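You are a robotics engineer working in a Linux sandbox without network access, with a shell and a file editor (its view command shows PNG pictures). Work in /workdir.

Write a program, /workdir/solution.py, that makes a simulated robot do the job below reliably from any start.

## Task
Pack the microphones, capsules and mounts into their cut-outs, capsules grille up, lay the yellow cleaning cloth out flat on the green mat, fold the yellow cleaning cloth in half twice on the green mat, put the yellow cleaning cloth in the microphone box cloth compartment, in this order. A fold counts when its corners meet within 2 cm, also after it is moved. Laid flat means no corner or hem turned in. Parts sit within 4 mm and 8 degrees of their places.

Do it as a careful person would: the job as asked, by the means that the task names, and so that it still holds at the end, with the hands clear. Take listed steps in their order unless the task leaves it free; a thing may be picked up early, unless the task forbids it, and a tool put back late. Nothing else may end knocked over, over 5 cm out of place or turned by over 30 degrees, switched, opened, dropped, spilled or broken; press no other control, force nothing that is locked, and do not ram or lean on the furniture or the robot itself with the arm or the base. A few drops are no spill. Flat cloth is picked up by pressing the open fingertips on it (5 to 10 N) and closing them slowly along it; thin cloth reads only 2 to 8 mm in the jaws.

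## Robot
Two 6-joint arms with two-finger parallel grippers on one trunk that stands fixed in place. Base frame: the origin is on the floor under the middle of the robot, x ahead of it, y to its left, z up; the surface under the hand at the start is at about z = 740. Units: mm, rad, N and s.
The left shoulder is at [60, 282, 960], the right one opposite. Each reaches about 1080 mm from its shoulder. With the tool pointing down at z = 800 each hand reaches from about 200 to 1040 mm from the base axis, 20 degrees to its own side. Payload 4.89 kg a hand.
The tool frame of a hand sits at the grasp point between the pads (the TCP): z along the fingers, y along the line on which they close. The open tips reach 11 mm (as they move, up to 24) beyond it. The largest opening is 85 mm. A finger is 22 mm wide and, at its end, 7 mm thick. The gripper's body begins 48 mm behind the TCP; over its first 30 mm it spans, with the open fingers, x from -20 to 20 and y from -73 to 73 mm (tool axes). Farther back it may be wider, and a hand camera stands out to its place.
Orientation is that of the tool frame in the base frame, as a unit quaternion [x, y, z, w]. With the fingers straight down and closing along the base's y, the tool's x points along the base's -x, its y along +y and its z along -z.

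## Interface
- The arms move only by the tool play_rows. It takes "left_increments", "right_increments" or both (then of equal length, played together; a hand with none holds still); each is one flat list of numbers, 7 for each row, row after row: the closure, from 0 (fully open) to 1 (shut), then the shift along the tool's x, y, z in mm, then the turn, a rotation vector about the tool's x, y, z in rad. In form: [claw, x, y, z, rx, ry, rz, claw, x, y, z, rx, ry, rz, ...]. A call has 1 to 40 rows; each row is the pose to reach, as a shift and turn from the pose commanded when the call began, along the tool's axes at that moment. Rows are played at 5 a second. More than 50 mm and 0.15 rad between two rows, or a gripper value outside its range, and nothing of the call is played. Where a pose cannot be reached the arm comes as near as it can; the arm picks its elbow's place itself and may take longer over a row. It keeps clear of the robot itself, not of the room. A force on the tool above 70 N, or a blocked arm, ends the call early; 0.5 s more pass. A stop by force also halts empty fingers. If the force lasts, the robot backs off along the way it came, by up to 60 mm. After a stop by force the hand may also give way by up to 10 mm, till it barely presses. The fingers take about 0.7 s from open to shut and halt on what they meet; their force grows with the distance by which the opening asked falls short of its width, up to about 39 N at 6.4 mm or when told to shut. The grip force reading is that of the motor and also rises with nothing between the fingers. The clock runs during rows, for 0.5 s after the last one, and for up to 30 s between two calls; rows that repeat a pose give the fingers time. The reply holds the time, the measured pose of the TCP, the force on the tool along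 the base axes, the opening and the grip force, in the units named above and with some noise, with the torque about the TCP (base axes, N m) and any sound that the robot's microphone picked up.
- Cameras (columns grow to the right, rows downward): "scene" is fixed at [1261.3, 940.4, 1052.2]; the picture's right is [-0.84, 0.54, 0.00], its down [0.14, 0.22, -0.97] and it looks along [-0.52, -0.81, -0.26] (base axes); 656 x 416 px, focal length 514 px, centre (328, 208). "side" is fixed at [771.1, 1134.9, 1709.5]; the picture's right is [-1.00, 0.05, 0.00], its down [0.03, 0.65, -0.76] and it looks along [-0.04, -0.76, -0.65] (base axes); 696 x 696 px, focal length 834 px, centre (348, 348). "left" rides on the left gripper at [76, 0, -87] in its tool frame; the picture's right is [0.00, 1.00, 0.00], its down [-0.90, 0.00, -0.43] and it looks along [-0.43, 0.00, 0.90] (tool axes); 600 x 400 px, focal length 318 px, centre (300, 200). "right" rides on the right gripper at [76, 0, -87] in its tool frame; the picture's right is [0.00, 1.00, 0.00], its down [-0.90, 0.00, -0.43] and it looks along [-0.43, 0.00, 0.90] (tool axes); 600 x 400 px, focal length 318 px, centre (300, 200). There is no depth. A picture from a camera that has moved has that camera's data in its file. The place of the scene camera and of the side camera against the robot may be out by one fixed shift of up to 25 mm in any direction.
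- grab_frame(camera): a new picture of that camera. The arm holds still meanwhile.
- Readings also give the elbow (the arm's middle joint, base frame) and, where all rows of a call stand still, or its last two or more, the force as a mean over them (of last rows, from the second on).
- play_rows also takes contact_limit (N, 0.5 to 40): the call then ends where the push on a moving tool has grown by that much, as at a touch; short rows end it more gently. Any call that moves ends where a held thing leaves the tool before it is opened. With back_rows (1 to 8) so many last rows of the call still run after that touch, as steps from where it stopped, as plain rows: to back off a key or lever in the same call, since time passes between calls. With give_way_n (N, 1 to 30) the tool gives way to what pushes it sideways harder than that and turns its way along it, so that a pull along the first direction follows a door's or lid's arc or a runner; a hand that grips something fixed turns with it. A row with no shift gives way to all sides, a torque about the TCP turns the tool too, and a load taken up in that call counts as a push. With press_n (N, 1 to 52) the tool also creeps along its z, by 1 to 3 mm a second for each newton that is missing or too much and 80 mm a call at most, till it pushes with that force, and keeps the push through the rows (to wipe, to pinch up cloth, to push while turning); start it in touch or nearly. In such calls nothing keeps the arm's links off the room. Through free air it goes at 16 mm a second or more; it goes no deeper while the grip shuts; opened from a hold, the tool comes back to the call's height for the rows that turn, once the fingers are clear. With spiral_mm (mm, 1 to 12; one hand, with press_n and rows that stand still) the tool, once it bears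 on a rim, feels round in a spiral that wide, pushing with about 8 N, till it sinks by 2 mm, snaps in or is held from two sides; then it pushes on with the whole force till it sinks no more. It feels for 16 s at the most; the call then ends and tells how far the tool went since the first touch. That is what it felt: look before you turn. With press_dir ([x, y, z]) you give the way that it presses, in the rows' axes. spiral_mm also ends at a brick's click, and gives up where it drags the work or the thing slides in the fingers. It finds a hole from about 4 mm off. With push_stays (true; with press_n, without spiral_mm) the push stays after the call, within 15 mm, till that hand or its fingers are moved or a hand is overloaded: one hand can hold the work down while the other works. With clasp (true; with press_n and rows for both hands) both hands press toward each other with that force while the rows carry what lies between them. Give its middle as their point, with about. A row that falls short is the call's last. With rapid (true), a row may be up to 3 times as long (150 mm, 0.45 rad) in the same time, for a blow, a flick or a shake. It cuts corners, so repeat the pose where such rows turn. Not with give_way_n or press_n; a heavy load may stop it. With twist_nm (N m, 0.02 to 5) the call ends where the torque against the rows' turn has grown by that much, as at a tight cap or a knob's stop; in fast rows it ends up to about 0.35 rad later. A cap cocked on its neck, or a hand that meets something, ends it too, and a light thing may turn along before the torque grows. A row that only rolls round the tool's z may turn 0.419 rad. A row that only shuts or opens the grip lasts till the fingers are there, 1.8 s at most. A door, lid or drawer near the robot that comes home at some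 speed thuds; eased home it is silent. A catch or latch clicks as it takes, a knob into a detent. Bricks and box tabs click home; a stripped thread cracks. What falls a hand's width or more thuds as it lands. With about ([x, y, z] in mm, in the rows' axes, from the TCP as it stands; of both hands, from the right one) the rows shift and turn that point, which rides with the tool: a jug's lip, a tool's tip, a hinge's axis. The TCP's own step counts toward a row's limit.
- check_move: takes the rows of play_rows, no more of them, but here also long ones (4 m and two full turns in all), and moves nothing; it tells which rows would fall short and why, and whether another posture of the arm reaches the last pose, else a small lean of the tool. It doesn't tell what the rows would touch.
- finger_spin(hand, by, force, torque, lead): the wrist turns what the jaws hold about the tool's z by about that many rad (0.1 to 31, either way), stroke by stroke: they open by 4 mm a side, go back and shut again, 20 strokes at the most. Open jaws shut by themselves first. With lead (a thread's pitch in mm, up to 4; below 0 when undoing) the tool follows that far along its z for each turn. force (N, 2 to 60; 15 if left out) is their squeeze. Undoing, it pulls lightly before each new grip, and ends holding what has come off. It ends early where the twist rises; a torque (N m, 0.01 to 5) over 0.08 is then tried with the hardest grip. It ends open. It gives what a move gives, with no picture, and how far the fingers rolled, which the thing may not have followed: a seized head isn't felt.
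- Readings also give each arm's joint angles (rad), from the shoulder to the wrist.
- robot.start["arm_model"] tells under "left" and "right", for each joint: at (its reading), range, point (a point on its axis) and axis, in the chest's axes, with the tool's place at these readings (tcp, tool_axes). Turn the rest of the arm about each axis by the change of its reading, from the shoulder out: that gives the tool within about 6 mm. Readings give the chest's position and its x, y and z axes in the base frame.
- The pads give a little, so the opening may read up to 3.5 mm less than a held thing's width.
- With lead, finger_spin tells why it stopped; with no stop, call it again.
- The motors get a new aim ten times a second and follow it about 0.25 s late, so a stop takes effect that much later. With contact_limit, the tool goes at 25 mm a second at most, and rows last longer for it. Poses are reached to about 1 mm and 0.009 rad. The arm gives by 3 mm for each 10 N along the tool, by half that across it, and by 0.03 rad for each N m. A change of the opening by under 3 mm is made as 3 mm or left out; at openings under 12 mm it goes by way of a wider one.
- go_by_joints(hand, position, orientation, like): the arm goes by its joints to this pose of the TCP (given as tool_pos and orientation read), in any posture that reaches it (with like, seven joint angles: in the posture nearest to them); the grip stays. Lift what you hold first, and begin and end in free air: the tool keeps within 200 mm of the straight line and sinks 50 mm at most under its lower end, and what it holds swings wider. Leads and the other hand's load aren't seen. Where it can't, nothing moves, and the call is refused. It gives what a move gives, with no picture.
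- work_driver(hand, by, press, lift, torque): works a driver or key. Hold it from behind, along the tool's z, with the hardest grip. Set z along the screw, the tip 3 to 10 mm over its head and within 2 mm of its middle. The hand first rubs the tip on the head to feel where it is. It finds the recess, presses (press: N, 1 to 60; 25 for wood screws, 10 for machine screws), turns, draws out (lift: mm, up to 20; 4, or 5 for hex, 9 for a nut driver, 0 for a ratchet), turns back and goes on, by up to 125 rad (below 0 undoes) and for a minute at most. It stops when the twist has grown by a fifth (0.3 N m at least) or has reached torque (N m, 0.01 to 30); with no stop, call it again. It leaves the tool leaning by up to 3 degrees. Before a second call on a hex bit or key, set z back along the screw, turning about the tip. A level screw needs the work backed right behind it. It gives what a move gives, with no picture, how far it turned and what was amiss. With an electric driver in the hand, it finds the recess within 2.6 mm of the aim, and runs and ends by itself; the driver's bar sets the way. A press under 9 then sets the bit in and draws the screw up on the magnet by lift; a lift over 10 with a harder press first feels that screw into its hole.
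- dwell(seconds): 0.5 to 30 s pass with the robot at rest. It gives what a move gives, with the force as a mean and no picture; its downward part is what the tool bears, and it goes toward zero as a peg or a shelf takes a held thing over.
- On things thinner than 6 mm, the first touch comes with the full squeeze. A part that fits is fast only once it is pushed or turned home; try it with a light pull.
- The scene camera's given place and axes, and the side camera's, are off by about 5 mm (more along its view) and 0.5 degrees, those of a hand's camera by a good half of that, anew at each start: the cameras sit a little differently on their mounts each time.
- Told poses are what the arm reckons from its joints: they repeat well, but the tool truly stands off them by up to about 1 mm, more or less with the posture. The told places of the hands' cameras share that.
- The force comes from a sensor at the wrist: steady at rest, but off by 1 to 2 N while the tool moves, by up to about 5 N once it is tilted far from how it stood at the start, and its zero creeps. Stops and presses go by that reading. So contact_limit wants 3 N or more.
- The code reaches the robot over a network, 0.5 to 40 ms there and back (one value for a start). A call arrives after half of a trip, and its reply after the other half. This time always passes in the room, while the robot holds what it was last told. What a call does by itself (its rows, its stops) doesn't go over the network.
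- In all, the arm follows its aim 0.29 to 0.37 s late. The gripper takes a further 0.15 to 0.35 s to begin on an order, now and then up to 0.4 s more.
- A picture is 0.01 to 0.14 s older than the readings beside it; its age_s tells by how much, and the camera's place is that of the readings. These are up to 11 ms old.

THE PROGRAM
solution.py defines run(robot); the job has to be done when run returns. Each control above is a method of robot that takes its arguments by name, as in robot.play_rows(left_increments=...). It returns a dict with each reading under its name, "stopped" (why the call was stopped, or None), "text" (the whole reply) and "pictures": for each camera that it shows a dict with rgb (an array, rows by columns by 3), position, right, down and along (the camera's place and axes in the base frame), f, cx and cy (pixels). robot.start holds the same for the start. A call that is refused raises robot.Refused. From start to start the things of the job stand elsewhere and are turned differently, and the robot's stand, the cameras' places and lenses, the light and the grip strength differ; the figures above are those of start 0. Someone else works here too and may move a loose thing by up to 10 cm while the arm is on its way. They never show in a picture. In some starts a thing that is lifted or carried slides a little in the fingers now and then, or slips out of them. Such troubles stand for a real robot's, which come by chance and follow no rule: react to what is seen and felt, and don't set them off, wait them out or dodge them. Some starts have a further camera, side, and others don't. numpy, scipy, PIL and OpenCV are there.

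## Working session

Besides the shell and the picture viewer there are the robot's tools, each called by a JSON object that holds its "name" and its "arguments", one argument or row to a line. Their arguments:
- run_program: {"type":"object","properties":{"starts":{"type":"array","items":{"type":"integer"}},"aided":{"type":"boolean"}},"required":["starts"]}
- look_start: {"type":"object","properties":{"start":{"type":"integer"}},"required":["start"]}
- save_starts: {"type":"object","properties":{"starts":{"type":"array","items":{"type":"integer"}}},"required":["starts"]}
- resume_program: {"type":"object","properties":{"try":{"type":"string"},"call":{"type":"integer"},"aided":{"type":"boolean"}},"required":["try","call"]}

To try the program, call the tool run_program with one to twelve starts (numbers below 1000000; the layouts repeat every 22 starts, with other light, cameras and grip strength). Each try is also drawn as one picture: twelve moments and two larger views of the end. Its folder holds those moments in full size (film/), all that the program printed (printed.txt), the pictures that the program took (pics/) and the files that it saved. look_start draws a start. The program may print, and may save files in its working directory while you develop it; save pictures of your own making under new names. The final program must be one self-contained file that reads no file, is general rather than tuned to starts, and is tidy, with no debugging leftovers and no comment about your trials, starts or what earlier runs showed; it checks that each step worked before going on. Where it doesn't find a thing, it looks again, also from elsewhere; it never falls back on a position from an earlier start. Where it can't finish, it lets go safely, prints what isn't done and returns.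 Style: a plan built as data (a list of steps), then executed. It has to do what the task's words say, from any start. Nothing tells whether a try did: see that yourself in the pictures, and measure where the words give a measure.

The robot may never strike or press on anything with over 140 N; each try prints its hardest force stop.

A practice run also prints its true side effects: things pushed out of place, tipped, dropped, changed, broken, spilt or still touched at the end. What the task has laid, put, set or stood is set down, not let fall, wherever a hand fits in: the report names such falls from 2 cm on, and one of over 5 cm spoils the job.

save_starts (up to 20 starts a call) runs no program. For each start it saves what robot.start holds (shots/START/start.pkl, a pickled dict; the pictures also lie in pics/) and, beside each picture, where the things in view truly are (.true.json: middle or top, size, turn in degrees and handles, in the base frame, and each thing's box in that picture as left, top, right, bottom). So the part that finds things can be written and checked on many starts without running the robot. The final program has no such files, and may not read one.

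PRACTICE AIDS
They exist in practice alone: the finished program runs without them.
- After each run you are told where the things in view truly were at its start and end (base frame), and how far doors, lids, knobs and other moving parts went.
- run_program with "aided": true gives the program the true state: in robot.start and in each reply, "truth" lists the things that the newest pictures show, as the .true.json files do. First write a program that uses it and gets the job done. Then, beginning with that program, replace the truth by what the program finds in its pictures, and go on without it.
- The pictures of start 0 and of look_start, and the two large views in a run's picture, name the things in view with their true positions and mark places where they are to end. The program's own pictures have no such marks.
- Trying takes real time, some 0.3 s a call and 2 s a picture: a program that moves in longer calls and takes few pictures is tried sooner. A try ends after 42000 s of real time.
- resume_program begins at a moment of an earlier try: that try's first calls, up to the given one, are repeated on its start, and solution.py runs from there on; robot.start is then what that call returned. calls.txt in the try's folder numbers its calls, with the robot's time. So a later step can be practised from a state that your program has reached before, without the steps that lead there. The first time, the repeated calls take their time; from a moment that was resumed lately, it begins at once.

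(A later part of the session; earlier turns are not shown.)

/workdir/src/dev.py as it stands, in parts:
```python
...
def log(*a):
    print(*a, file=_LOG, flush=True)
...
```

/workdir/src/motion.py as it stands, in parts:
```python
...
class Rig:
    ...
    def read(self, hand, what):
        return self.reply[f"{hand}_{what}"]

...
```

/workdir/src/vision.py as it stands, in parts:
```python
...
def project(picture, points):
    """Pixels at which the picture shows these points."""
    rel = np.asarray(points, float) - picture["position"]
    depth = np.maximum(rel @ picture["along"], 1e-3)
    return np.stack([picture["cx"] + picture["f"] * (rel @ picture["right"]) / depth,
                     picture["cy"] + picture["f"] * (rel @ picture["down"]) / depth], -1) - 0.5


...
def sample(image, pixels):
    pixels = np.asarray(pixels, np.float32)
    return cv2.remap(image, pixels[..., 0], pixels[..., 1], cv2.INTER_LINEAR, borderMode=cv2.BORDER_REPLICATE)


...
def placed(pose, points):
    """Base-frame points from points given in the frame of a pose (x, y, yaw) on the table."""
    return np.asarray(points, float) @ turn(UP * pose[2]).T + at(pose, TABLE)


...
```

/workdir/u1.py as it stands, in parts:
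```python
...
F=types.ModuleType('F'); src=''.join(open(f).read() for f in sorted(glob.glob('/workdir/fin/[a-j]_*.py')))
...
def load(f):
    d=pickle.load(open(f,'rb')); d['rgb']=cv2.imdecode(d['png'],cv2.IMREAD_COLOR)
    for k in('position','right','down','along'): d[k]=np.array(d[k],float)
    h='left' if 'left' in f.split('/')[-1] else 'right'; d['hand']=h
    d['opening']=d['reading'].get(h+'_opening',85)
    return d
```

```bash
cd /workdir && cat w2.py | head -30; python3 w2.py 048 2>&1 | cut -c1-260 | head -70; cat fin/e_scene.py
```

```text
import sys,glob,re,ast,numpy as np
np.set_printoptions(precision=0,suppress=True,linewidth=220,legacy='1.25')
for run in sys.argv[1:]:
  for d in sorted(glob.glob(f'/workdir/runs/{run}_*')):
    L=open(d+'/log.txt').read().split('\n'); last=None
    for i,l in enumerate(L):
        if l.startswith('STAGE'): last=eval(l[6:],{'np':np})
        if l.startswith('STEP fold the cloth in half') or l.startswith('STEP fold it in'):
            c=np.array(last['true']); q=np.array(last['quad'])
            if 'the cloth' in l:
                order=[np.linalg.norm(c[:,:2]-p,axis=1).argmin() for p in q]; c=c[order]
                print(d[-4:],'p%d'%last['pic'],'FLAT true sides',np.linalg.norm(c[:,:2]-np.roll(c[:,:2],-1,0),axis=1),'z',c[:,2],'seen',np.linalg.norm(q-np.roll(q,-1,0),axis=1),'gaps',np.array(last['gaps']),'off',np.linalg.norm(c[:,:2]-q,axis=1),'A',last['area'],last['open'],last['top'])
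                nxt=next((eval(m[6:],{'np':np}) for m in L[i:] if m.startswith('STAGE')),None)
                if nxt and nxt['name']=='fold1':
                    t=np.array(nxt['true'])[order]; print('       fold1 near R-L',t[0]-t[3],'far R-L',t[1]-t[2],'z',t[:,2],next((m for m in L[i:] if m.startswith('MEASURED')),''))
            else:
                out=[]
                for m in L[i:]:
                    if m.startswith('STEP put') or m.startswith('FAILED'): break
                    if m.startswith('STAGE'): s=eval(m[6:],{'np':np}); out.append((s['name'],np.array(s['true'])[order]))
                    if m.startswith('PEEK'): out.append((m.split()[1],np.array(ast.literal_eval(m[m.index('[['):m.index(']]')+2]))[order]))
                print('       far:',*[f'{n[:5]} {c[1]}' for n,c in out]); 
                if out and out[-1][0]=='fold2': c=out[-1][1]; print('       fold2',*(c-[*c[1,:2],0]),'sp',np.linalg.norm(c[:,None]-c,axis=2).max().round())
2288 p50 FLAT true sides [289. 294. 293. 294.] z [1. 1. 1. 3.] seen [298. 298. 296. 294.] gaps [6. 2. 2. 2.] off [6. 3. 3. 2.] A 1.032 0.99 9.0
       fold1 near R-L [295.   4.   0.] far R-L [295.   1.  -1.] z [1. 1. 2. 1.] MEASURED [-3.9  1.9  8.8  1.9] [2.4, 0.1, 4.4, 6.0]
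       far: fold1 [ 62. -40.   1.] gripp [ 58. -39.   1.] laid [ 58. -39.   1.] gripp [ 58. -39.   1.] laid [ 57. -39.   2.] fold2 [ 57. -39.   2.] fold2 [-172.  -34.    2.]
       fold2 [ 2. -7.  1.] [0. 0. 2.] [0. 4. 3.] [0. 6. 5.] sp 14.0
2289 p52 FLAT true sides [292. 287. 278. 289.] z [ 5.  2. 10.  2.] seen [294. 296. 294. 293.] gaps [4. 1. 5. 7.] off [5. 6. 9. 8.] A 1.012 0.97 11.0
       fold1 near R-L [289.  -2.   0.] far R-L [289.   2.  -9.] z [ 1.  3. 12.  1.] MEASURED [ 1.6 -1.6 -1.2  1.5] [3.3, 1.8, -0.1, 4.2]
       far: fold1 [ 57. -42.   3.] gripp [ 55. -42.   3.] laid [ 56. -43.   3.] gripp [ 56. -43.   3.] laid [ 58. -45.   2.] fold2 [ 58. -44.   1.] fold2 [-171.  -32.    1.]
       fold2 [3. 0. 1.] [0. 0. 1.] [8. 6. 1.] [8. 6. 8.] sp 12.0
2292 p46 FLAT true sides [295. 285. 291. 293.] z [1. 1. 1. 1.] seen [300. 293. 288. 299.] gaps [5. 0. 5. 2.] off [5. 2. 9. 3.] A 1.021 0.98 6.0
       fold1 near R-L [294. -47.   0.] far R-L [284. -36.   0.] z [1. 2. 2. 1.] MEASURED [ 1.3  0.5 -3.1 -2.5] [0.7, 0.5, 0.4, 0.7]
       far: fold1 [ 59. -48.   2.] fold1 [ 57. -47.   2.] gripp [ 56. -47.   2.] laid [ 57. -48.   2.] gripp [ 57. -48.   2.] laid [ 56. -47.   7.] fold2 [ 56. -47.   2.] fold2 [-169.  -39.    2.]
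       fold2 [8. 1. 1.] [0. 0. 2.] [-1. 10.  1.] [-3. 13.  2.] sp 16.0
2294 p52 FLAT true sides [292. 291. 292. 289.] z [1. 2. 1. 1.] seen [298. 297. 294. 295.] gaps [ 4. -1.  5.  7.] off [5. 1. 7. 8.] A 1.026 0.99 6.0
       fold1 near R-L [290.  31.   0.] far R-L [289.  27.   1.] z [1. 3. 2. 1.] MEASURED [ 1.6  2.   2.6 -3.7] [11.9, 0.8, 6.5, 1.1]
       far: fold1 [ 55. -43.   3.] gripp [ 55. -43.   3.] laid [ 55. -43.   3.] gripp [ 55. -43.   3.] laid [ 56. -44.   5.] fold2 [ 54. -42.   1.]
       fold2 [ 5. -2.  1.] [0. 0. 1.] [9. 1. 2.] [  5. -10.   3.] sp 12.0
2294 p68 FLAT true sides [288. 289. 288. 293.] z [1. 1. 7. 1.] seen [298. 297. 295. 297.] gaps [7. 3. 4. 5.] off [9. 3. 6. 4.] A 1.03 0.98 10.0
       fold1 near R-L [290.  12.   5.] far R-L [293.   7.  -7.] z [ 9.  4. 11.  4.] MEASURED [-7.3 -4.7 12.6  1.2] [0.8, -2.8, 4.9, 10.2]
2295 p47 FLAT true sides [294. 291. 289. 288.] z [1. 1. 6. 5.] seen [297. 300. 292. 295.] gaps [9. 2. 2. 4.] off [7. 2. 7. 4.] A 1.025 0.99 7.0
       fold1 near R-L [294.   1.   0.] far R-L [290.   1.  -5.] z [3. 1. 6. 3.] MEASURED [-3.5 -6.2 11.1  0.3] [5.2, -1.3, 4.0, 8.7]
2295 p50 FLAT true sides [288. 289. 289. 284.] z [9. 3. 6. 8.] seen [292. 297. 291. 300.] gaps [9. 1. 4. 5.] off [12.  3. 10.  4.] A 1.016 0.97 9.0
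       fold1 near R-L [289.   3.   2.] far R-L [289.  -2.  -2.] z [ 3.  9. 11.  1.] MEASURED [ 4.9 -0.1 -3.1 -0.5] [2.1, 2.2, -2.2, 2.0]
       far: fold1 [ 63. -47.   9.] gripp [ 61. -47.   9.] laid [ 61. -47.   9.] gripp [ 61. -47.   9.] laid [ 63. -47.   5.] fold2 [ 63. -47.   4.] fold2 [-166.  -28.    3.]
       fold2 [-2. -5.  3.] [0. 0. 3.] [-4. -3.  4.] [-2.  0.  9.] sp 8.0
2298 p57 FLAT true sides [293. 285. 289. 290.] z [1. 1. 1. 7.] seen [294. 294. 295. 301.] gaps [7. 2. 5. 5.] off [8. 3. 7. 4.] A 1.024 0.97 8.0
       fold1 near R-L [294.   6.   0.] far R-L [286.   1.  -3.] z [1. 4. 7. 1.] MEASURED [ 5.  -0.2 -0.1 -0.9] [1.6, 1.7, 3.1, 2.2]
       far: fold1 [ 55. -43.   4.] gripp [ 53. -45.   4.] laid [ 53. -45.   3.] gripp [ 53. -45.   3.] laid [ 52. -46.   8.] fold2 [ 51. -44.   4.] fold2 [-172.  -42.    3.]
       fold2 [2. 0. 1.] [0. 0. 3.] [ 3. 12.  2.] [10. 14. 11.] sp 19.0
2300 p59 FLAT true sides [287. 288. 287. 292.] z [ 7.  1. 11.  1.] seen [299. 297. 292. 295.] gaps [5. 4. 4. 4.] off [10.  5.  6.  2.] A 1.024 0.98 11.0
       fold1 near R-L [297.   8.  -3.] far R-L [289.   3.  -7.] z [1. 2. 9. 4.] MEASURED [-1.   0.5  5.2  0.3] [-0.5, 2.0, 5.5, 6.2]
       far: fold1 [ 59. -40.   2.] gripp [ 54. -47.   2.] laid [ 54. -47.   2.] gripp [ 54. -47.   2.] laid [ 52. -45.   2.] fold2 [ 51. -44.   2.] fold2 [-172.  -34.    2.]
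       fold2 [-2.  1.  1.] [0. 0. 2.] [1. 4. 1.] [ 7.  7. 10.] sp 14.0
2302 p53 FLAT true sides [288. 288. 287. 288.] z [6. 1. 5. 1.] seen [295. 297. 294. 299.] gaps [9. 5. 1. 5.] off [12.  9.  4.  4.] A 1.029 0.98 8.0
       fold1 near R-L [291.  24.  -2.] far R-L [288.  24.   4.] z [ 2. 10.  6.  4.] MEASURED [-0.3  0.3  3.3 -0.8] [7.4, 1.6, 2.6, 5.9]
       far: fold1 [ 53. -41.  10.] gripp [ 53. -41.   9.] laid [ 53. -41.   9.] gripp [ 53. -41.   9.] laid [ 58. -42.   1.] fold2 [ 56. -41.   3.] fold2 [-169.  -32.    3.]
       fold2 [1. 2. 1.] [0. 0. 3.] [0. 6. 4.] [ 2.  4. 10.] sp 9.0
2305 p57 FLAT true sides [289. 285. 285. 288.] z [8. 1. 9. 2.] seen [299. 296. 292. 295.] gaps [ 9.  6. -0.  8.] off [11. 10.  1.  7.] A 1.02 0.98 9.0
       fold1 near R-L [293.   6.   0.] far R-L [287.   1.   0.] z [1. 9. 9. 1.] MEASURED [0.9 0.3 4.7 2.2] [2.3, 2.2, 2.9, 5.5]
       far: fold1 [ 54. -41.  10.] gripp [ 54. -41.  10.] laid [ 54. -41.  10.] gripp [ 54. -41.  10.] laid [ 53. -41.   2.] fold2 [ 53. -41.   2.] fold2 [-172.  -39.    2.]
       fold2 [0. 1. 1.] [0. 0. 2.] [ 4. 10.  1.] [11. 10.  7.] sp 16.0
2307 p51 FLAT true sides [291. 290. 287. 291.] z [3. 1. 4. 1.] seen [297. 296. 296. 296.] gaps [5. 5. 2. 7.] off [5. 6. 4. 6.] A 1.03 0.98 9.0
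       fold1 near R-L [292.   4.   0.] far R-L [289.   1.   1.] z [1. 6. 5. 1.] MEASURED [-0.8  0.4  1.8  2.8] [2.9, 1.2, 3.1, 5.8]
       far: fold1 [ 54. -41.   6.] gripp [ 52. -42.   6.] laid [ 53. -41.   5.] gripp [ 53. -41.   5.] laid [ 52. -42.   4.] fold2 [ 53. -41.   1.] fold2 [-167.  -38.    1.]
       fold2 [2. 2. 1.] [0. 0. 1.] [ 0. 10.  1.] [2. 8. 4.] sp 10.0


# ---------------------------------------------------------------- looking

HOVER = 78.0                      # the open fingertips over the table, for a close look into the box


def must(stopped):
    if stopped:
        raise Halt(stopped)


class Scene:
    """Takes the hands' cameras round, and keeps where the box, the mat and the cloth were last seen."""

    def __init__(self, robot):
        self.rig = Rig(robot)
        self.arms = self.rig.arms
        self.errors = {}
        self.packed = set()
        self.box = self.mat = self.edge = self.cloth = self.last_outline = None

    def on_mat(self, x, y, z=0.0):
        return placed(self.mat, [x, y, z])

    def rest_pose(self, hand):
        base = self.arms[hand].base
        return at(base + [340.0, -0.1 * base[1], 0.0], TABLE + 300), tool_down(0.0), FULL_OPEN

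    def make_room(self):
        """Moves the hands apart, the way that leaves the most room between the arms."""
        shifts = [{hand: [(arm.tip + sign * 70 * heading(angle) + 30 * UP, arm.axes, arm.opening)]
                   for sign, (hand, arm) in zip((1, -1), self.arms.items())} for angle in np.arange(12) * np.pi / 6]
        for shift in sorted(shifts, key=self.rig.gap, reverse=True)[:3]:
            if not self.rig.move(**shift):
                return

    def travel(self, hand, tip, axes, opening):
        """Through free air to this pose, while the other hand goes to rest; tells whether it got there."""
        def move(names):
            ways = {}
            for name in names:
                arm, goal = self.arms[name], (tip, axes, opening) if name == hand else self.rest_pose(name)
                if name == hand or np.linalg.norm(goal[0] - arm.tip) > 10:
                    ways[name] = [(at(arm.tip, max(min(goal[0][2], TABLE + 110), arm.tip[2])),), goal]
            return ways and self.rig.move(hold=2, **ways)

        for least in (50, 150):
            if self.rig.gap({}) < least:
                self.make_room()
            for order in ([HANDS], [[other_than(hand)], [hand]], [[hand], [other_than(hand)]]):
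                if not any(map(move, order)):
                    self.arms[hand].sync(self.rig.reply)
                    return True
        return False

    def go(self, hand, tip, axes, opening=FULL_OPEN):
        if not self.travel(hand, tip, axes, opening):
            raise Halt(f"the {hand} hand is held up on its way")

    def picture(self, hand):
        picture = dict(self.rig.picture(hand), opening=self.arms[hand].opening)
        return remounted(picture, self.errors.get(hand, np.zeros(6)))

    def look(self, hand, target, height, yaw=None):
        """A picture from so high over the table, with the target in the middle of the free view."""
        arm = self.arms[hand]
        bearing = arm.bearing(at(target, 0))
        views = []
        for lean, lower in itertools.product(np.arange(-0.3, 0.61, 0.03), (0, 40, 80, 120, 200)):
            axes = turn(np.cross(heading(bearing), UP) * lean) @ tool_down(bearing if yaw is None else yaw, -0.1)
            ray = axes @ unit([-0.215, 0.0, 1.0])
            tip = at(target, TABLE) + ray * max(height - lower, 200) / ray[2] - axes @ CAMERA
            views.append((abs(lean) + lower / 250 + 9 * (not arm.reaches(tip, axes, 8.0)), tip, axes))
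        _, tip, axes = min(views, key=lambda view: view[0])
        self.go(hand, tip, axes)
        return self.picture(hand)

    def scan(self):
        """Pictures of the table from high up near the robot, one after the other."""
        for hand, yaw, lean in [("left", -0.4, 0.15), ("right", 0.3, 0.15), ("left", 0.4, 0.15),
                                ("right", -0.4, 0.15), ("left", -1.2, -0.2), ("left", 1.2, -0.2)]:
            self.go(hand, at(self.arms[hand].base * [1, 0.55, 1] + [440.0, 0, 0], TABLE + 430), tool_down(yaw, lean))
            yield self.picture(hand)

    def nearer_hand(self, point):
        return min(HANDS, key=lambda hand: np.linalg.norm(point[:2] - self.arms[hand].base[:2]) - 120 * (hand == "left"))

    def locate_box(self):
        for picture in self.scan():
            rough = find_box(picture, [650, 0], 600)
            if rough is None:
                continue
            near = self.look(self.nearer_hand(rough), rough, 400)
            rough = find_box(near, rough, 150)
            if rough is not None:
                box, share, _ = fit_outline([near], box_outline(self.packed), rough, (8, 4, 2))
                log("box", box, share)
                if share > 0.5:
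                    self.box = box
                    return self.calibrate(self.nearer_hand(box))
        raise Halt("the box is not to be seen")

    def calibrate(self, hand):
        """Finds, once, how the hand's camera truly sits, from views of the box with the hand turned and shifted."""
        if hand in self.errors:
            return
        arm, spot = self.arms[hand], placed(self.box, [0, -70, HOVER])
        ahead = heading(arm.bearing(spot))
        while arm.posture(spot, tool_down(0.0))[0] > arm.LONGEST - 25:
            spot = spot - 10 * ahead
        aside, pictures = 80 * np.cross(UP, ahead), []
        for shift, yaw in [(0, -1.7), (aside + 60 * UP, 0), (0, 0), (60 * UP - aside, 0), (0, 1.7)]:
            self.go(hand, spot + shift, tool_down(angle_of(ahead) + yaw))
            pictures.append(self.picture(hand))
        box, share, error = fit_outline(pictures, box_outline(self.packed), self.box, (14, 7, 3, 2), True)
        log("calib", hand, box[:2], np.degrees(box[2]).round(2), round(share, 2), error[:3], np.degrees(error[3:]).round(2).tolist())
        if share < 0.62:
            raise Halt("the views of the box do not agree")
        self.box, self.errors[hand] = box, error

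    def track_box(self, picture):
        """Updates the box's pose; False if the picture does not show it where it was."""
        box, share, _ = fit_outline([picture], box_outline(self.packed), self.box, (5, 3, 2))
        log("track", (box - self.box)[:2], np.degrees(box[2] - self.box[2]).round(2), round(share, 2))
        if share > 0.4:
            self.box = box
        return share > 0.4

    def inspect(self, attempt=0):
        """A picture of the whole box; each further attempt looks from elsewhere."""
        for _ in range(3):
            hand = min(self.errors, key=lambda name: np.linalg.norm(self.arms[name].base[:2] - self.box[:2]))
            bearing = self.arms[hand].bearing(at(self.box, 0))
            spot = placed(self.box, [0, (0, -70, 70)[attempt % 3], 0])
            picture = self.look(hand, spot, 375 + 40 * (attempt % 2), bearing + wrap(self.box[2] - bearing, np.pi))
            if self.track_box(picture):
                return picture
            self.locate_box()
        raise Halt("the box is not where it seemed to be")

    def locate_mat(self):
        if "left" not in self.errors:
            self.inspect()
            self.calibrate("left")
        for picture in self.scan():
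            chart = Chart(picture, np.array([650.0, 0, 0]), 700.0, 0.0, 5.0)
            for green in blobs(chart.shows("green"), 400)[:1]:
                around = chart.points[green].mean(0)
                mat, share = find_mat(self.look("left", around, 560), around)
                log("mat", mat, share)
                if share > 0.45:
                    self.mat = mat
                    return
        raise Halt("the mat is not to be seen")

    def locate_edge(self):
        for y, quarter in ((-50, 1), (60, 1), (-100, -1), (0, 2)):
            self.edge = find_front_edge(self.look("left", self.on_mat(-60, y), 360, self.mat[2] + quarter * np.pi / 2), self.mat)
            log("edge", self.edge)
            if self.edge is not None:
                return
        raise Halt("the table's edge is not to be seen")

    def see_cloth(self, height=540.0, level=1.0, swing=0.0):
        """The outline of the whole cloth, whose edge lies at this level, seen from so high above."""
        around = self.on_mat(0, 100) if self.cloth is None else self.cloth
        elsewhere = itertools.cycle([self.on_mat(0, 300), self.on_mat(200, 0), self.on_mat(-100, -200), at(self.box, TABLE)])
        for attempt in range(9):
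            yaw = self.mat[2] + swing + (0.0, 0.7, -0.5)[attempt % 3]
            picture = self.look("left", around - height / 22 * heading(yaw), min(height + 35 * attempt, 680), yaw)
            outline, whole = yellow_area(picture, around, height=level)
            if outline is None:
                around, height = next(elsewhere), max(height, 540.0)
                continue
            self.cloth = (outline.min(0) + outline.max(0)) / 2
            if whole and np.linalg.norm(self.cloth - around) < 120:
                self.last_outline = outline
                return outline
            around = self.cloth
        raise Halt("the cloth is not to be seen")
```

```bash
cd /workdir && cat w1.py u1.py; grep -n "pic p04[2-9]\|pic p05[0-2]" runs/048_start2291/log.txt | cut -c1-160; python3 w1.py runs/048_start2291 3 42 43 44 45 46 47
```

```text
"""montage of raw pics: w1.py RUNDIR cols k..."""
from u1 import *
d=sys.argv[1]; cols=int(sys.argv[2]); ims=[]
for k in sys.argv[3:]:
    f=glob.glob(f'{d}/p{int(k):03d}_*.pkl')[0]; p=load(f); im=cv2.resize(p['rgb'][...,::-1],(600,400)).copy(); cv2.putText(im,k,(5,20),0,.7,(255,255,255),2); ims.append(im)
while len(ims)%cols: ims.append(0*ims[0])
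cv2.imwrite('v/a.jpg',np.vstack([np.hstack(ims[i:i+cols]) for i in range(0,len(ims),cols)]),[1,88])
"""Loads the final-form code as a module F, with picture loader."""
import pickle,cv2,numpy as np,glob,types,sys
F=types.ModuleType('F'); src=''.join(open(f).read() for f in sorted(glob.glob('/workdir/fin/[a-j]_*.py')))
F.log=lambda *a: print(*a) if F.VERB else None; F.VERB=False
exec(compile(src,'fin','exec'),F.__dict__)
np.set_printoptions(precision=1,suppress=True,linewidth=200,legacy='1.25')
def load(f):
    d=pickle.load(open(f,'rb')); d['rgb']=cv2.imdecode(d['png'],cv2.IMREAD_COLOR)
    for k in('position','right','down','along'): d[k]=np.array(d[k],float)
    h='left' if 'left' in f.split('/')[-1] else 'right'; d['hand']=h
    d['opening']=d['reading'].get(h+'_opening',85)
    return d
234:  #148 pic p042 left [[1027, 411, 742], [1051, 503, 741], [1094, 639, 742], [991, 487, 741]] 0.28 798.0
236:  #150 pic p043 left [[1027, 411, 742], [1051, 503, 741], [1094, 639, 742], [991, 487, 741]] 0.28 798.0
238:  #152 pic p044 left [[1027, 411, 742], [1051, 503, 741], [1094, 639, 742], [991, 487, 741]] 0.28 798.0
240:  #154 pic p045 left [[1027, 411, 742], [1051, 503, 741], [1094, 639, 742], [991, 487, 741]] 0.28 798.0
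242:  #156 pic p046 left [[1027, 411, 742], [1051, 503, 741], [1094, 639, 742], [991, 487, 741]] 0.28 798.0
244:  #158 pic p047 left [[1027, 411, 742], [1051, 503, 741], [1094, 639, 742], [991, 487, 741]] 0.28 798.0
246:  #160 pic p048 left [[1027, 411, 742], [1051, 503, 741], [1094, 639, 742], [991, 487, 741]] 0.28 798.0
248:  #162 pic p049 left [[1027, 411, 742], [1051, 503, 741], [1094, 639, 742], [991, 487, 741]] 0.28 798.0
250:  #164 pic p050 left [[1027, 411, 742], [1051, 503, 741], [1094, 639, 742], [991, 487, 741]] 0.28 798.0
256:  #168 pic p051 left [[1027, 411, 742], [1051, 503, 741], [1094, 639, 742], [991, 487, 741]] 0.28 798.0
258:  #170 pic p052 left [[1027, 411, 742], [1051, 503, 741], [1094, 639, 742], [991, 487, 741]] 0.28 798.0
```

View /workdir/v/a.jpg

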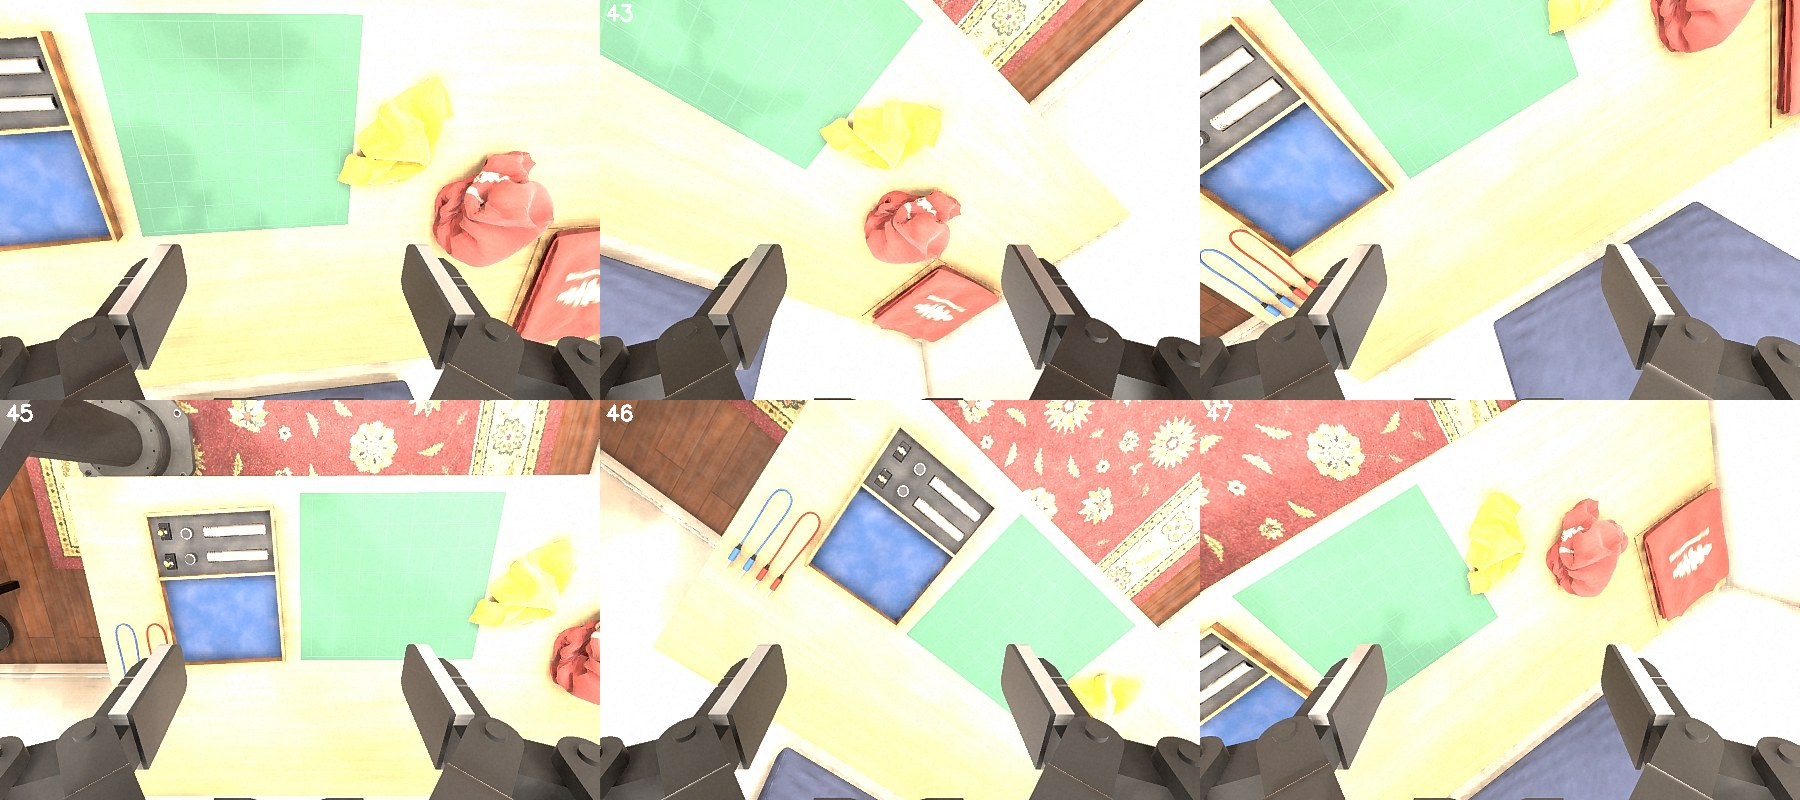

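```bash
cd /workdir && cat > x1.py <<'E'
from u1 import *
import os
# exposure statistics over runs: first 'look' picture near the cloth
rows=[]
for d in sorted(glob.glob('runs/0[2-4]*_start*')):
    fs=sorted(glob.glob(d+'/p*_left.pkl'))
    if not fs: continue
    try: p=load(fs[0])
    except Exception as e: continue
    im=p['rgb'][:240].astype(float)
    rows.append((d[5:],(im.max(2)>250).mean().round(2),np.median(im.reshape(-1,3),0)))
seen=set()
for r in rows:
    s=r[0].split('start')[1]
    if s in seen: continue
    seen.add(s); print(s,r[1],r[2].astype(int),end=' | ')
print()
p=load('runs/048_start2291/p042_left.pkl'); im=p['rgb']
for n,(x,y) in dict(cloth=(410,130),cloth2=(380,160),cloth3=(430,95),cloth4=(395,105),table=(300,300),table2=(420,40),table3=(200,360),mat=(200,150),shadow=(250,50),nearcloth=(385,190)).items(): print(n,im[y-2:y+3,x-2:x+3].reshape(-1,3).mean(0))
E
python3 x1.py; ls shots | wc -l; ls shots | tr '\n' ' '
```

```text
1 0.0 [160 140 104] | 101 0.0 [138 137 105] | 1100 0.03 [152 150 113] | 1211 0.0 [127 113  82] | 1322 0.0 [145 127  93] | 212 0.01 [167 145 111] | 323 0.0 [141 114  85] | 434 0.01 [164 150 110] | 545 0.0 [123 105  78] | 656 0.0 [140 140 109] | 767 0.03 [168 148 108] | 878 0.0 [122 110  88] | 989 0.0 [139 126  92] | 2002 0.0 [ 97 100  72] | 2003 0.0 [142 139 111] | 2004 0.0 [142 128 103] | 2007 0.01 [172 153 118] | 2008 0.47 [240 217 165] | 2009 0.0 [112 106  84] | 2012 0.0 [163 139 102] | 2014 0.01 [148 137 104] | 2016 0.01 [161 151 118] | 2017 0.0 [142 110  83] | 2021 0.0 [131 123  93] | 2022 0.0 [139 128  99] | 2200 0.0 [ 93 100  77] | 2201 0.0 [122 109  82] | 2202 0.0 [138 118  89] | 2204 0.0 [127 124  95] | 2205 0.0 [142 122  90] | 2207 0.0 [146 127  94] | 2210 0.0 [154 136 102] | 2212 0.0 [113 105  78] | 2214 0.0 [123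 111  80] | 2218 0.0 [139 129  99] | 2219 0.01 [149 144 110] | 2220 0.0 [140 120  92] | 2223 0.01 [167 153 117] | 2225 0.0 [145 115  84] | 2226 0.0 [153 130  99] | 2228 0.0 [141 132 106] | 2230 0.15 [184 159 119] | 2231 0.0 [142 128  95] | 2233 0.0 [148 125  93] | 2235 0.01 [146 135 100] | 2238 0.0 [136 132 106] | 2239 0.01 [153 136  99] | 2245 0.0 [146 137 104] | 2246 0.0 [126 110  81] | 2248 0.0 [116 103  79] | 2250 0.01 [155 151 119] | 2251 0.11 [189 163 123] | 2253 0.0 [155 136 109] | 2255 0.0 [132 113  82] | 2257 0.0 [135 131  99] | 2259 0.0 [132 104  73] | 2261 0.0 [153 136 110] | 2264 0.0 [152 132  97] | 2265 0.0 [155 139 115] | 2267 0.0 [134 126  98] | 2269 0.0 [145 121  90] | 2272 0.02 [168 158 122] | 2274 0.01 [161 155 124] | 2275 0.0 [144 134 103] | 2276 0.03 [183 158 123] | 2277 0.01 [161 151 121] | 2279 0.0 [145 139 105] | 2282 0.0 [143 121  91] | 2283 0.0 [151 132  95] | 2286 0.0 [139 123  96] | 2287 0.01 [172 153 122] | 2288 0.0 [93 94 70] | 2289 0.0 [130 141 119] | 2291 0.73 [253 254 208] | 2292 0.0 [150 136 103] | 2294 0.0 [143 125  98] | 2295 0.0 [141 119  88] | 2298 0.0 [144 126  92] | 2300 0.01 [143 134 105] | 2302 0.0 [129 117  86] | 2305 0.0 [145 127  96] | 2307 0.0 [121 117  91] | 2308 0.01 [157 144 109] | 
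cloth [254.5 254.6 157.4]
cloth2 [251.7 247.  117.1]
cloth3 [253.6 253.8 151.5]
cloth4 [254.8 254.8 179. ]
table [254.6 254.4 205.9]
table2 [254.  254.  254.5]
table3 [254.7 254.4 183. ]
mat [185.9 253.5 203.4]
shadow [171.2 235.5 182.7]
nearcloth [254.4 254.5 218.2]
26
0 1 10 11 12 13 14 15 16 17 18 19 2 20 21 22 23 3 4 44 45 5 6 7 8 9 
```

```bash
cd /workdir && cat > x2.py <<'E'
from u1 import *
import re
# colours of mat, table strip, flat cloth in the picture in which the cloth lay flat
for d in sorted(glob.glob('runs/04[58]_start*'))+glob.glob('runs/*2008'):
    L=open(d+'/log.txt').read().split('\n') if glob.glob(d+'/log.txt') else []
    mat=[l for l in L if l.startswith('mat ')]
    st=[eval(l[6:],{'np':np}) for l in L if l.startswith('STAGE')]
    st=[s for s in st if s['name']=='look' and s.get('area',0)>.95]
    if not mat: print(d,'nomat',len(glob.glob(d+'/p*.pkl'))); continue
    k=st[0]['pic'] if st else 45
    p=load(glob.glob(f'{d}/p{k:03d}_*.pkl')[0])
    m=[t for t in p['truth'] if t['name']=='green mat'][0]; pose=np.r_[m['top'][:2],np.radians(-135+180)]
    def col(x,y):
        g=np.dstack(np.meshgrid(np.linspace(*x,10),np.linspace(*y,10),0.)).reshape(10,10,3)
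        return np.median(F.sample(p['rgb'],F.project(p,F.placed(pose,g))).reshape(-1,3),0).astype(int)
    print(d[5:],k,'cloth',col((-100,50),(-100,50)),'mat',col((-100,100),(150,190)),'table',col((-100,100),(215,240)),'strip',col((-208,-195),(-150,100)))
E
python3 x2.py; ls runs/048_start2291/*right*; python3 w1.py runs/048_start2291 3 1 2 8 20 38 41
```

```text
045_start2267 59 cloth [194 156  48] mat [ 73 101  74] table [116  64  60] strip [135 112  80]
045_start2269 62 cloth [237 185  59] mat [ 84 115  76] table [135  73  66] strip [116 120  91]
045_start2272 49 cloth [240 206  72] mat [189 165  92] table [134  77  72] strip [189 163 119]
045_start2274 57 cloth [240 219  97] mat [173 170 103] table [145  82  79] strip [146 152 116]
045_start2275 45 cloth [254 214  75] mat [173 167  96] table [150  82  77] strip [204 173 101]
045_start2276 52 cloth [234 198  73] mat [101 131  87] table [144  80  74] strip [195 166 119]
045_start2277 51 cloth [253 217  81] mat [224 190  83] table [147  87  82] strip [238 200  86]
045_start2279 105 cloth [241 205  83] mat [ 90 123  88] table [148  84  73] strip [159 147 108]
045_start2282 49 cloth [234 178  57] mat [ 79 106  78] table [127  65  61] strip [177 141  99]
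045_start2283 47 cloth [239 196  68] mat [114 124  80] table [138  75  62] strip [194 160 110]
045_start2286 56 cloth [195 157  50] mat [113 114  72] table [106  58  55] strip [182 145  48]
045_start2287 47 cloth [252 206  71] mat [211 174  79] table [158  87  83] strip [181 150 107]
048_start2288 44 cloth [197 160  50] mat [67 98 70] table [152 126  89] strip [153 128  90]
048_start2289 49 cloth [194 186  66] mat [ 74 125 103] table [117  79  79] strip [195 185  68]
048_start2291 45 cloth [186 254 203] mat [202 254 219] table [251 157 142] strip [194 254 210]
048_start2292 45 cloth [227 188  72] mat [199 163  74] table [130  69  61] strip [156 136  98]
048_start2294 51 cloth [203 163  54] mat [159 131  66] table [116  65  61] strip [118 109  81]
048_start2295 46 cloth [243 191  62] mat [210 170  78] table [149  82  76] strip [188 154  80]
048_start2298 53 cloth [235 205  77] mat [ 95 133  88] table [142  82  68] strip [194 167  81]
048_start2300 53 cloth [240 194  64] mat [106 134  90] table [148  83  78] strip [162 143 105]
048_start2302 45 cloth [208 168  50] mat [181 145  47] table [134  99  70] strip [152 125  73]
048_start2305 47 cloth [224 179  58] mat [178 152  76] table [127  75  67] strip [119 119  89]
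048_start2307 49 cloth [217 181  61] mat [113 128  89] table [120  70  67] strip [209 174  61]
048_start2308 52 cloth [235 192  61] mat [ 89 124  89] table [133  74  66] strip [170 143 100]
runs/034_start2008 nomat 132
runs/048_start2291/p036_right.pkl
runs/048_start2291/p037_right.pkl
```

View /workdir/v/a.jpg

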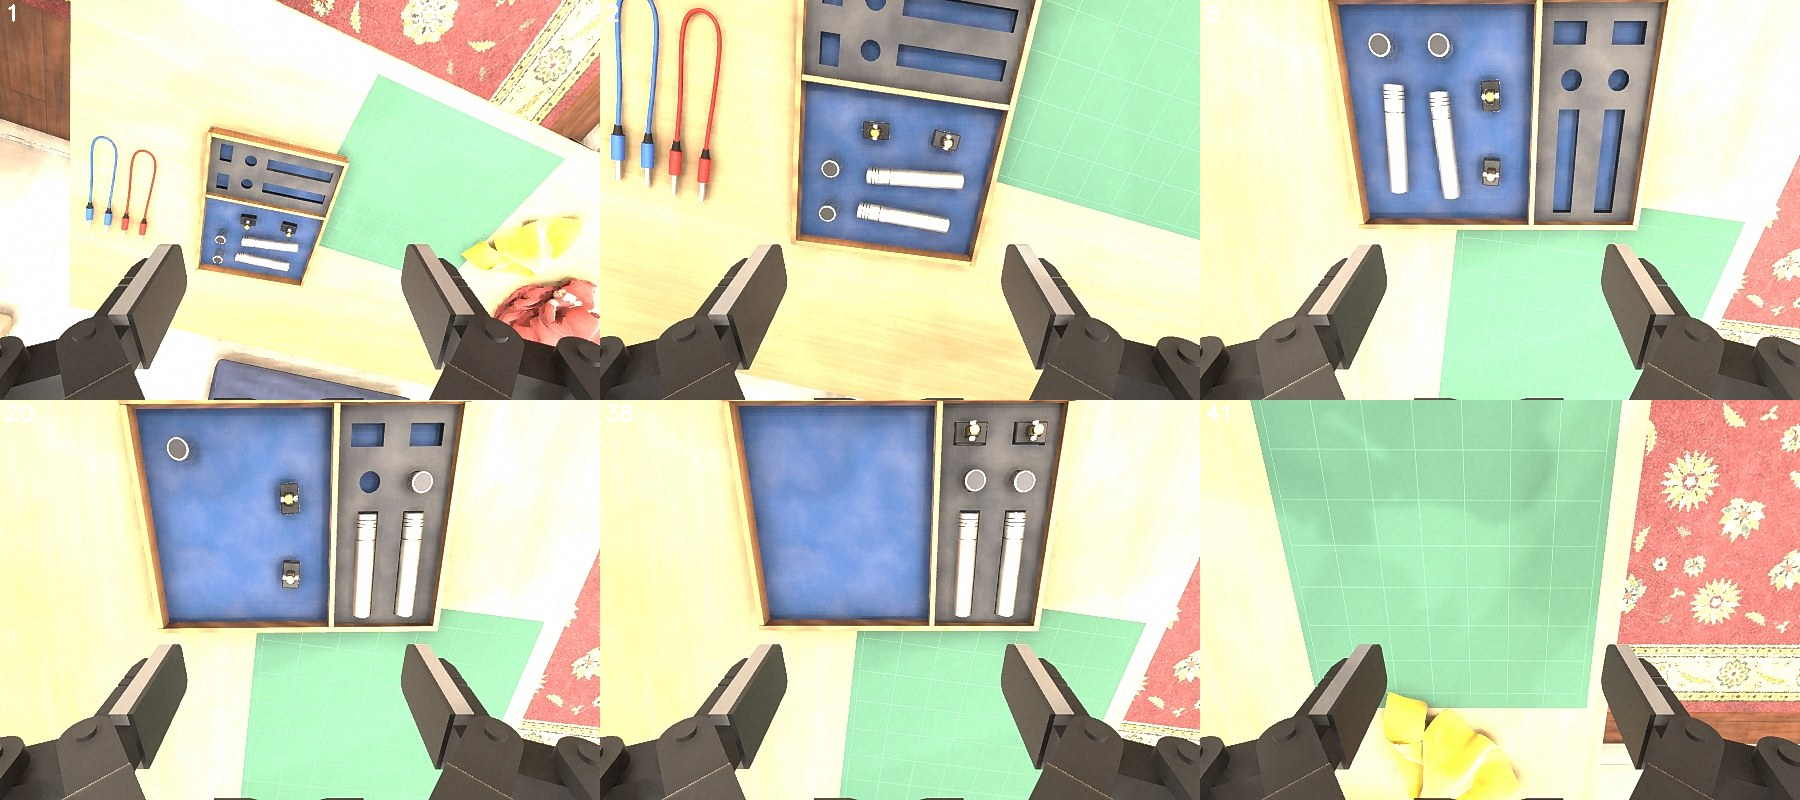

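```bash
cd /workdir && sed -i 's/np.radians(-135+180)/np.radians(-45)/' x2.py && python3 x2.py 2>&1 | cut -c1-120; python3 - <<'E'
from u1 import *
for k in (35,36,37,38,39,40,41,42,43,44,45,46,47,48,49,50,51,52):
    f=glob.glob(f'runs/048_start2291/p{k:03d}_*')[0]; p=load(f); print(k,p['hand'],p['position'].round(),p['rgb'].mean((0,1)).round(),p['rgb'][370:390,20:60].mean((0,1)).round(), [k for k in p if k not in('rgb','png','truth','reading')][:0])
E
python3 w1.py runs/048_start2291 2 36 37 39 40; cp v/a.jpg v/b.jpg;  ls runs/034_start2008/*.pkl | wc -l; python3 w1.py runs/034_start2008 3 1 10 20 30 40 50
```

```text
045_start2267 59 cloth [189 151  46] mat [ 68 100  76] table [167 138  96] strip [161 135  97]
045_start2269 62 cloth [228 179  56] mat [ 84 118  91] table [201 163 115] strip [184 149 105]
045_start2272 49 cloth [235 199  68] mat [ 91 136 106] table [215 184 135] strip [187 161 119]
045_start2274 57 cloth [239 217  94] mat [101 149 121] table [228 202 154] strip [202 176 135]
045_start2275 45 cloth [253 210  70] mat [ 99 142 110] table [227 189 138] strip [219 182 133]
045_start2276 52 cloth [233 197  72] mat [ 87 123  94] table [205 169 122] strip [192 159 114]
045_start2277 51 cloth [249 210  74] mat [ 99 146 117] table [226 194 149] strip [210 179 139]
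045_start2279 105 cloth [239 199  77] mat [ 99 135 102] table [222 182 131] strip [201 162 119]
045_start2282 49 cloth [232 176  55] mat [ 83 111  86] table [200 157 111] strip [180 141 101]
045_start2283 47 cloth [238 194  67] mat [ 90 126  92] table [207 167 116] strip [191 154 105]
045_start2286 56 cloth [198 159  51] mat [68 98 77] table [163 135  96] strip [159 133  97]
045_start2287 47 cloth [251 206  70] mat [ 91 129 100] table [215 176 129] strip [201 167 125]
048_start2288 44 cloth [196 159  49] mat [ 71 104  77] table [167 139  98] strip [154 128  90]
048_start2289 49 cloth [188 179  64] mat [ 70 123 104] table [167 164 128] strip [169 166 131]
048_start2291 45 cloth [189 254 205] mat [201 255 213] table [255 255 177] strip [254 254 255]
048_start2292 45 cloth [225 185  68] mat [ 88 124  95] table [206 168 122] strip [182 148 106]
048_start2294 51 cloth [202 162  53] mat [ 71 101  80] table [174 143 105] strip [155 127  94]
048_start2295 46 cloth [243 192  61] mat [ 86 120  92] table [210 171 120] strip [195 160 113]
048_start2298 53 cloth [234 202  75] mat [ 91 132  98] table [211 179 126] strip [200 169 119]
048_start2300 53 cloth [237 191  62] mat [ 88 127  99] table [209 174 127] strip [203 168 123]
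048_start2302 45 cloth [207 167  49] mat [ 72 104  77] table [173 144  97] strip [159 134  92]
048_start2305 47 cloth [223 178  57] mat [ 80 113  88] table [194 161 115] strip [175 145 105]
048_start2307 49 cloth [211 175  57] mat [ 80 120  95] table [190 162 119] strip [175 151 112]
048_start2308 52 cloth [236 194  61] mat [ 86 124  93] table [204 170 119] strip [196 164 117]
runs/034_start2008 nomat 132
35 left [ 728.   14. 1114.] [184. 193. 171.] [67. 61. 55.] []
36 right [ 518. -116. 1258.] [177. 147. 115.] [35. 30. 26.] []
37 right [ 620.    3. 1259.] [146. 125.  99.] [30. 26. 22.] []
38 left [ 728.   14. 1114.] [188. 197. 178.] [70. 64. 57.] []
39 left [674.  12. 929.] [141. 149. 155.] [66. 60. 53.] []
40 left [ 509.   90. 1155.] [202. 195. 188.] [83. 76. 68.] []
41 left [ 738.  330. 1100.] [193. 202. 164.] [72. 66. 60.] []
42 left [ 771.  480. 1279.] [209. 215. 184.] [83. 77. 71.] []
43 left [ 741.  538. 1315.] [218. 219. 197.] [87. 82. 75.] []
44 left [ 771.  340. 1350.] [203. 208. 190.] [93. 85. 77.] []
45 left [ 563.  349. 1386.] [204. 197. 173.] [103.  97.  90.] []
46 left [ 478.  102. 1419.] [212. 204. 184.] [81. 76. 70.] []
47 left [ 748.  621. 1420.] [220. 211. 189.] [106.  98.  91.] []
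48 left [ 654.  339. 1420.] [205. 206. 185.] [68. 62. 56.] []
49 left [ 531.  288. 1419.] [215. 206. 185.] [91. 85. 79.] []
50 left [ 550.  191. 1419.] [185. 185. 159.] [74. 68. 62.] []
51 left [ 771.  481. 1280.] [210. 216. 186.] [85. 78. 72.] []
52 left [ 741.  539. 1315.] [218. 219. 196.] [88. 82. 75.] []
132
```

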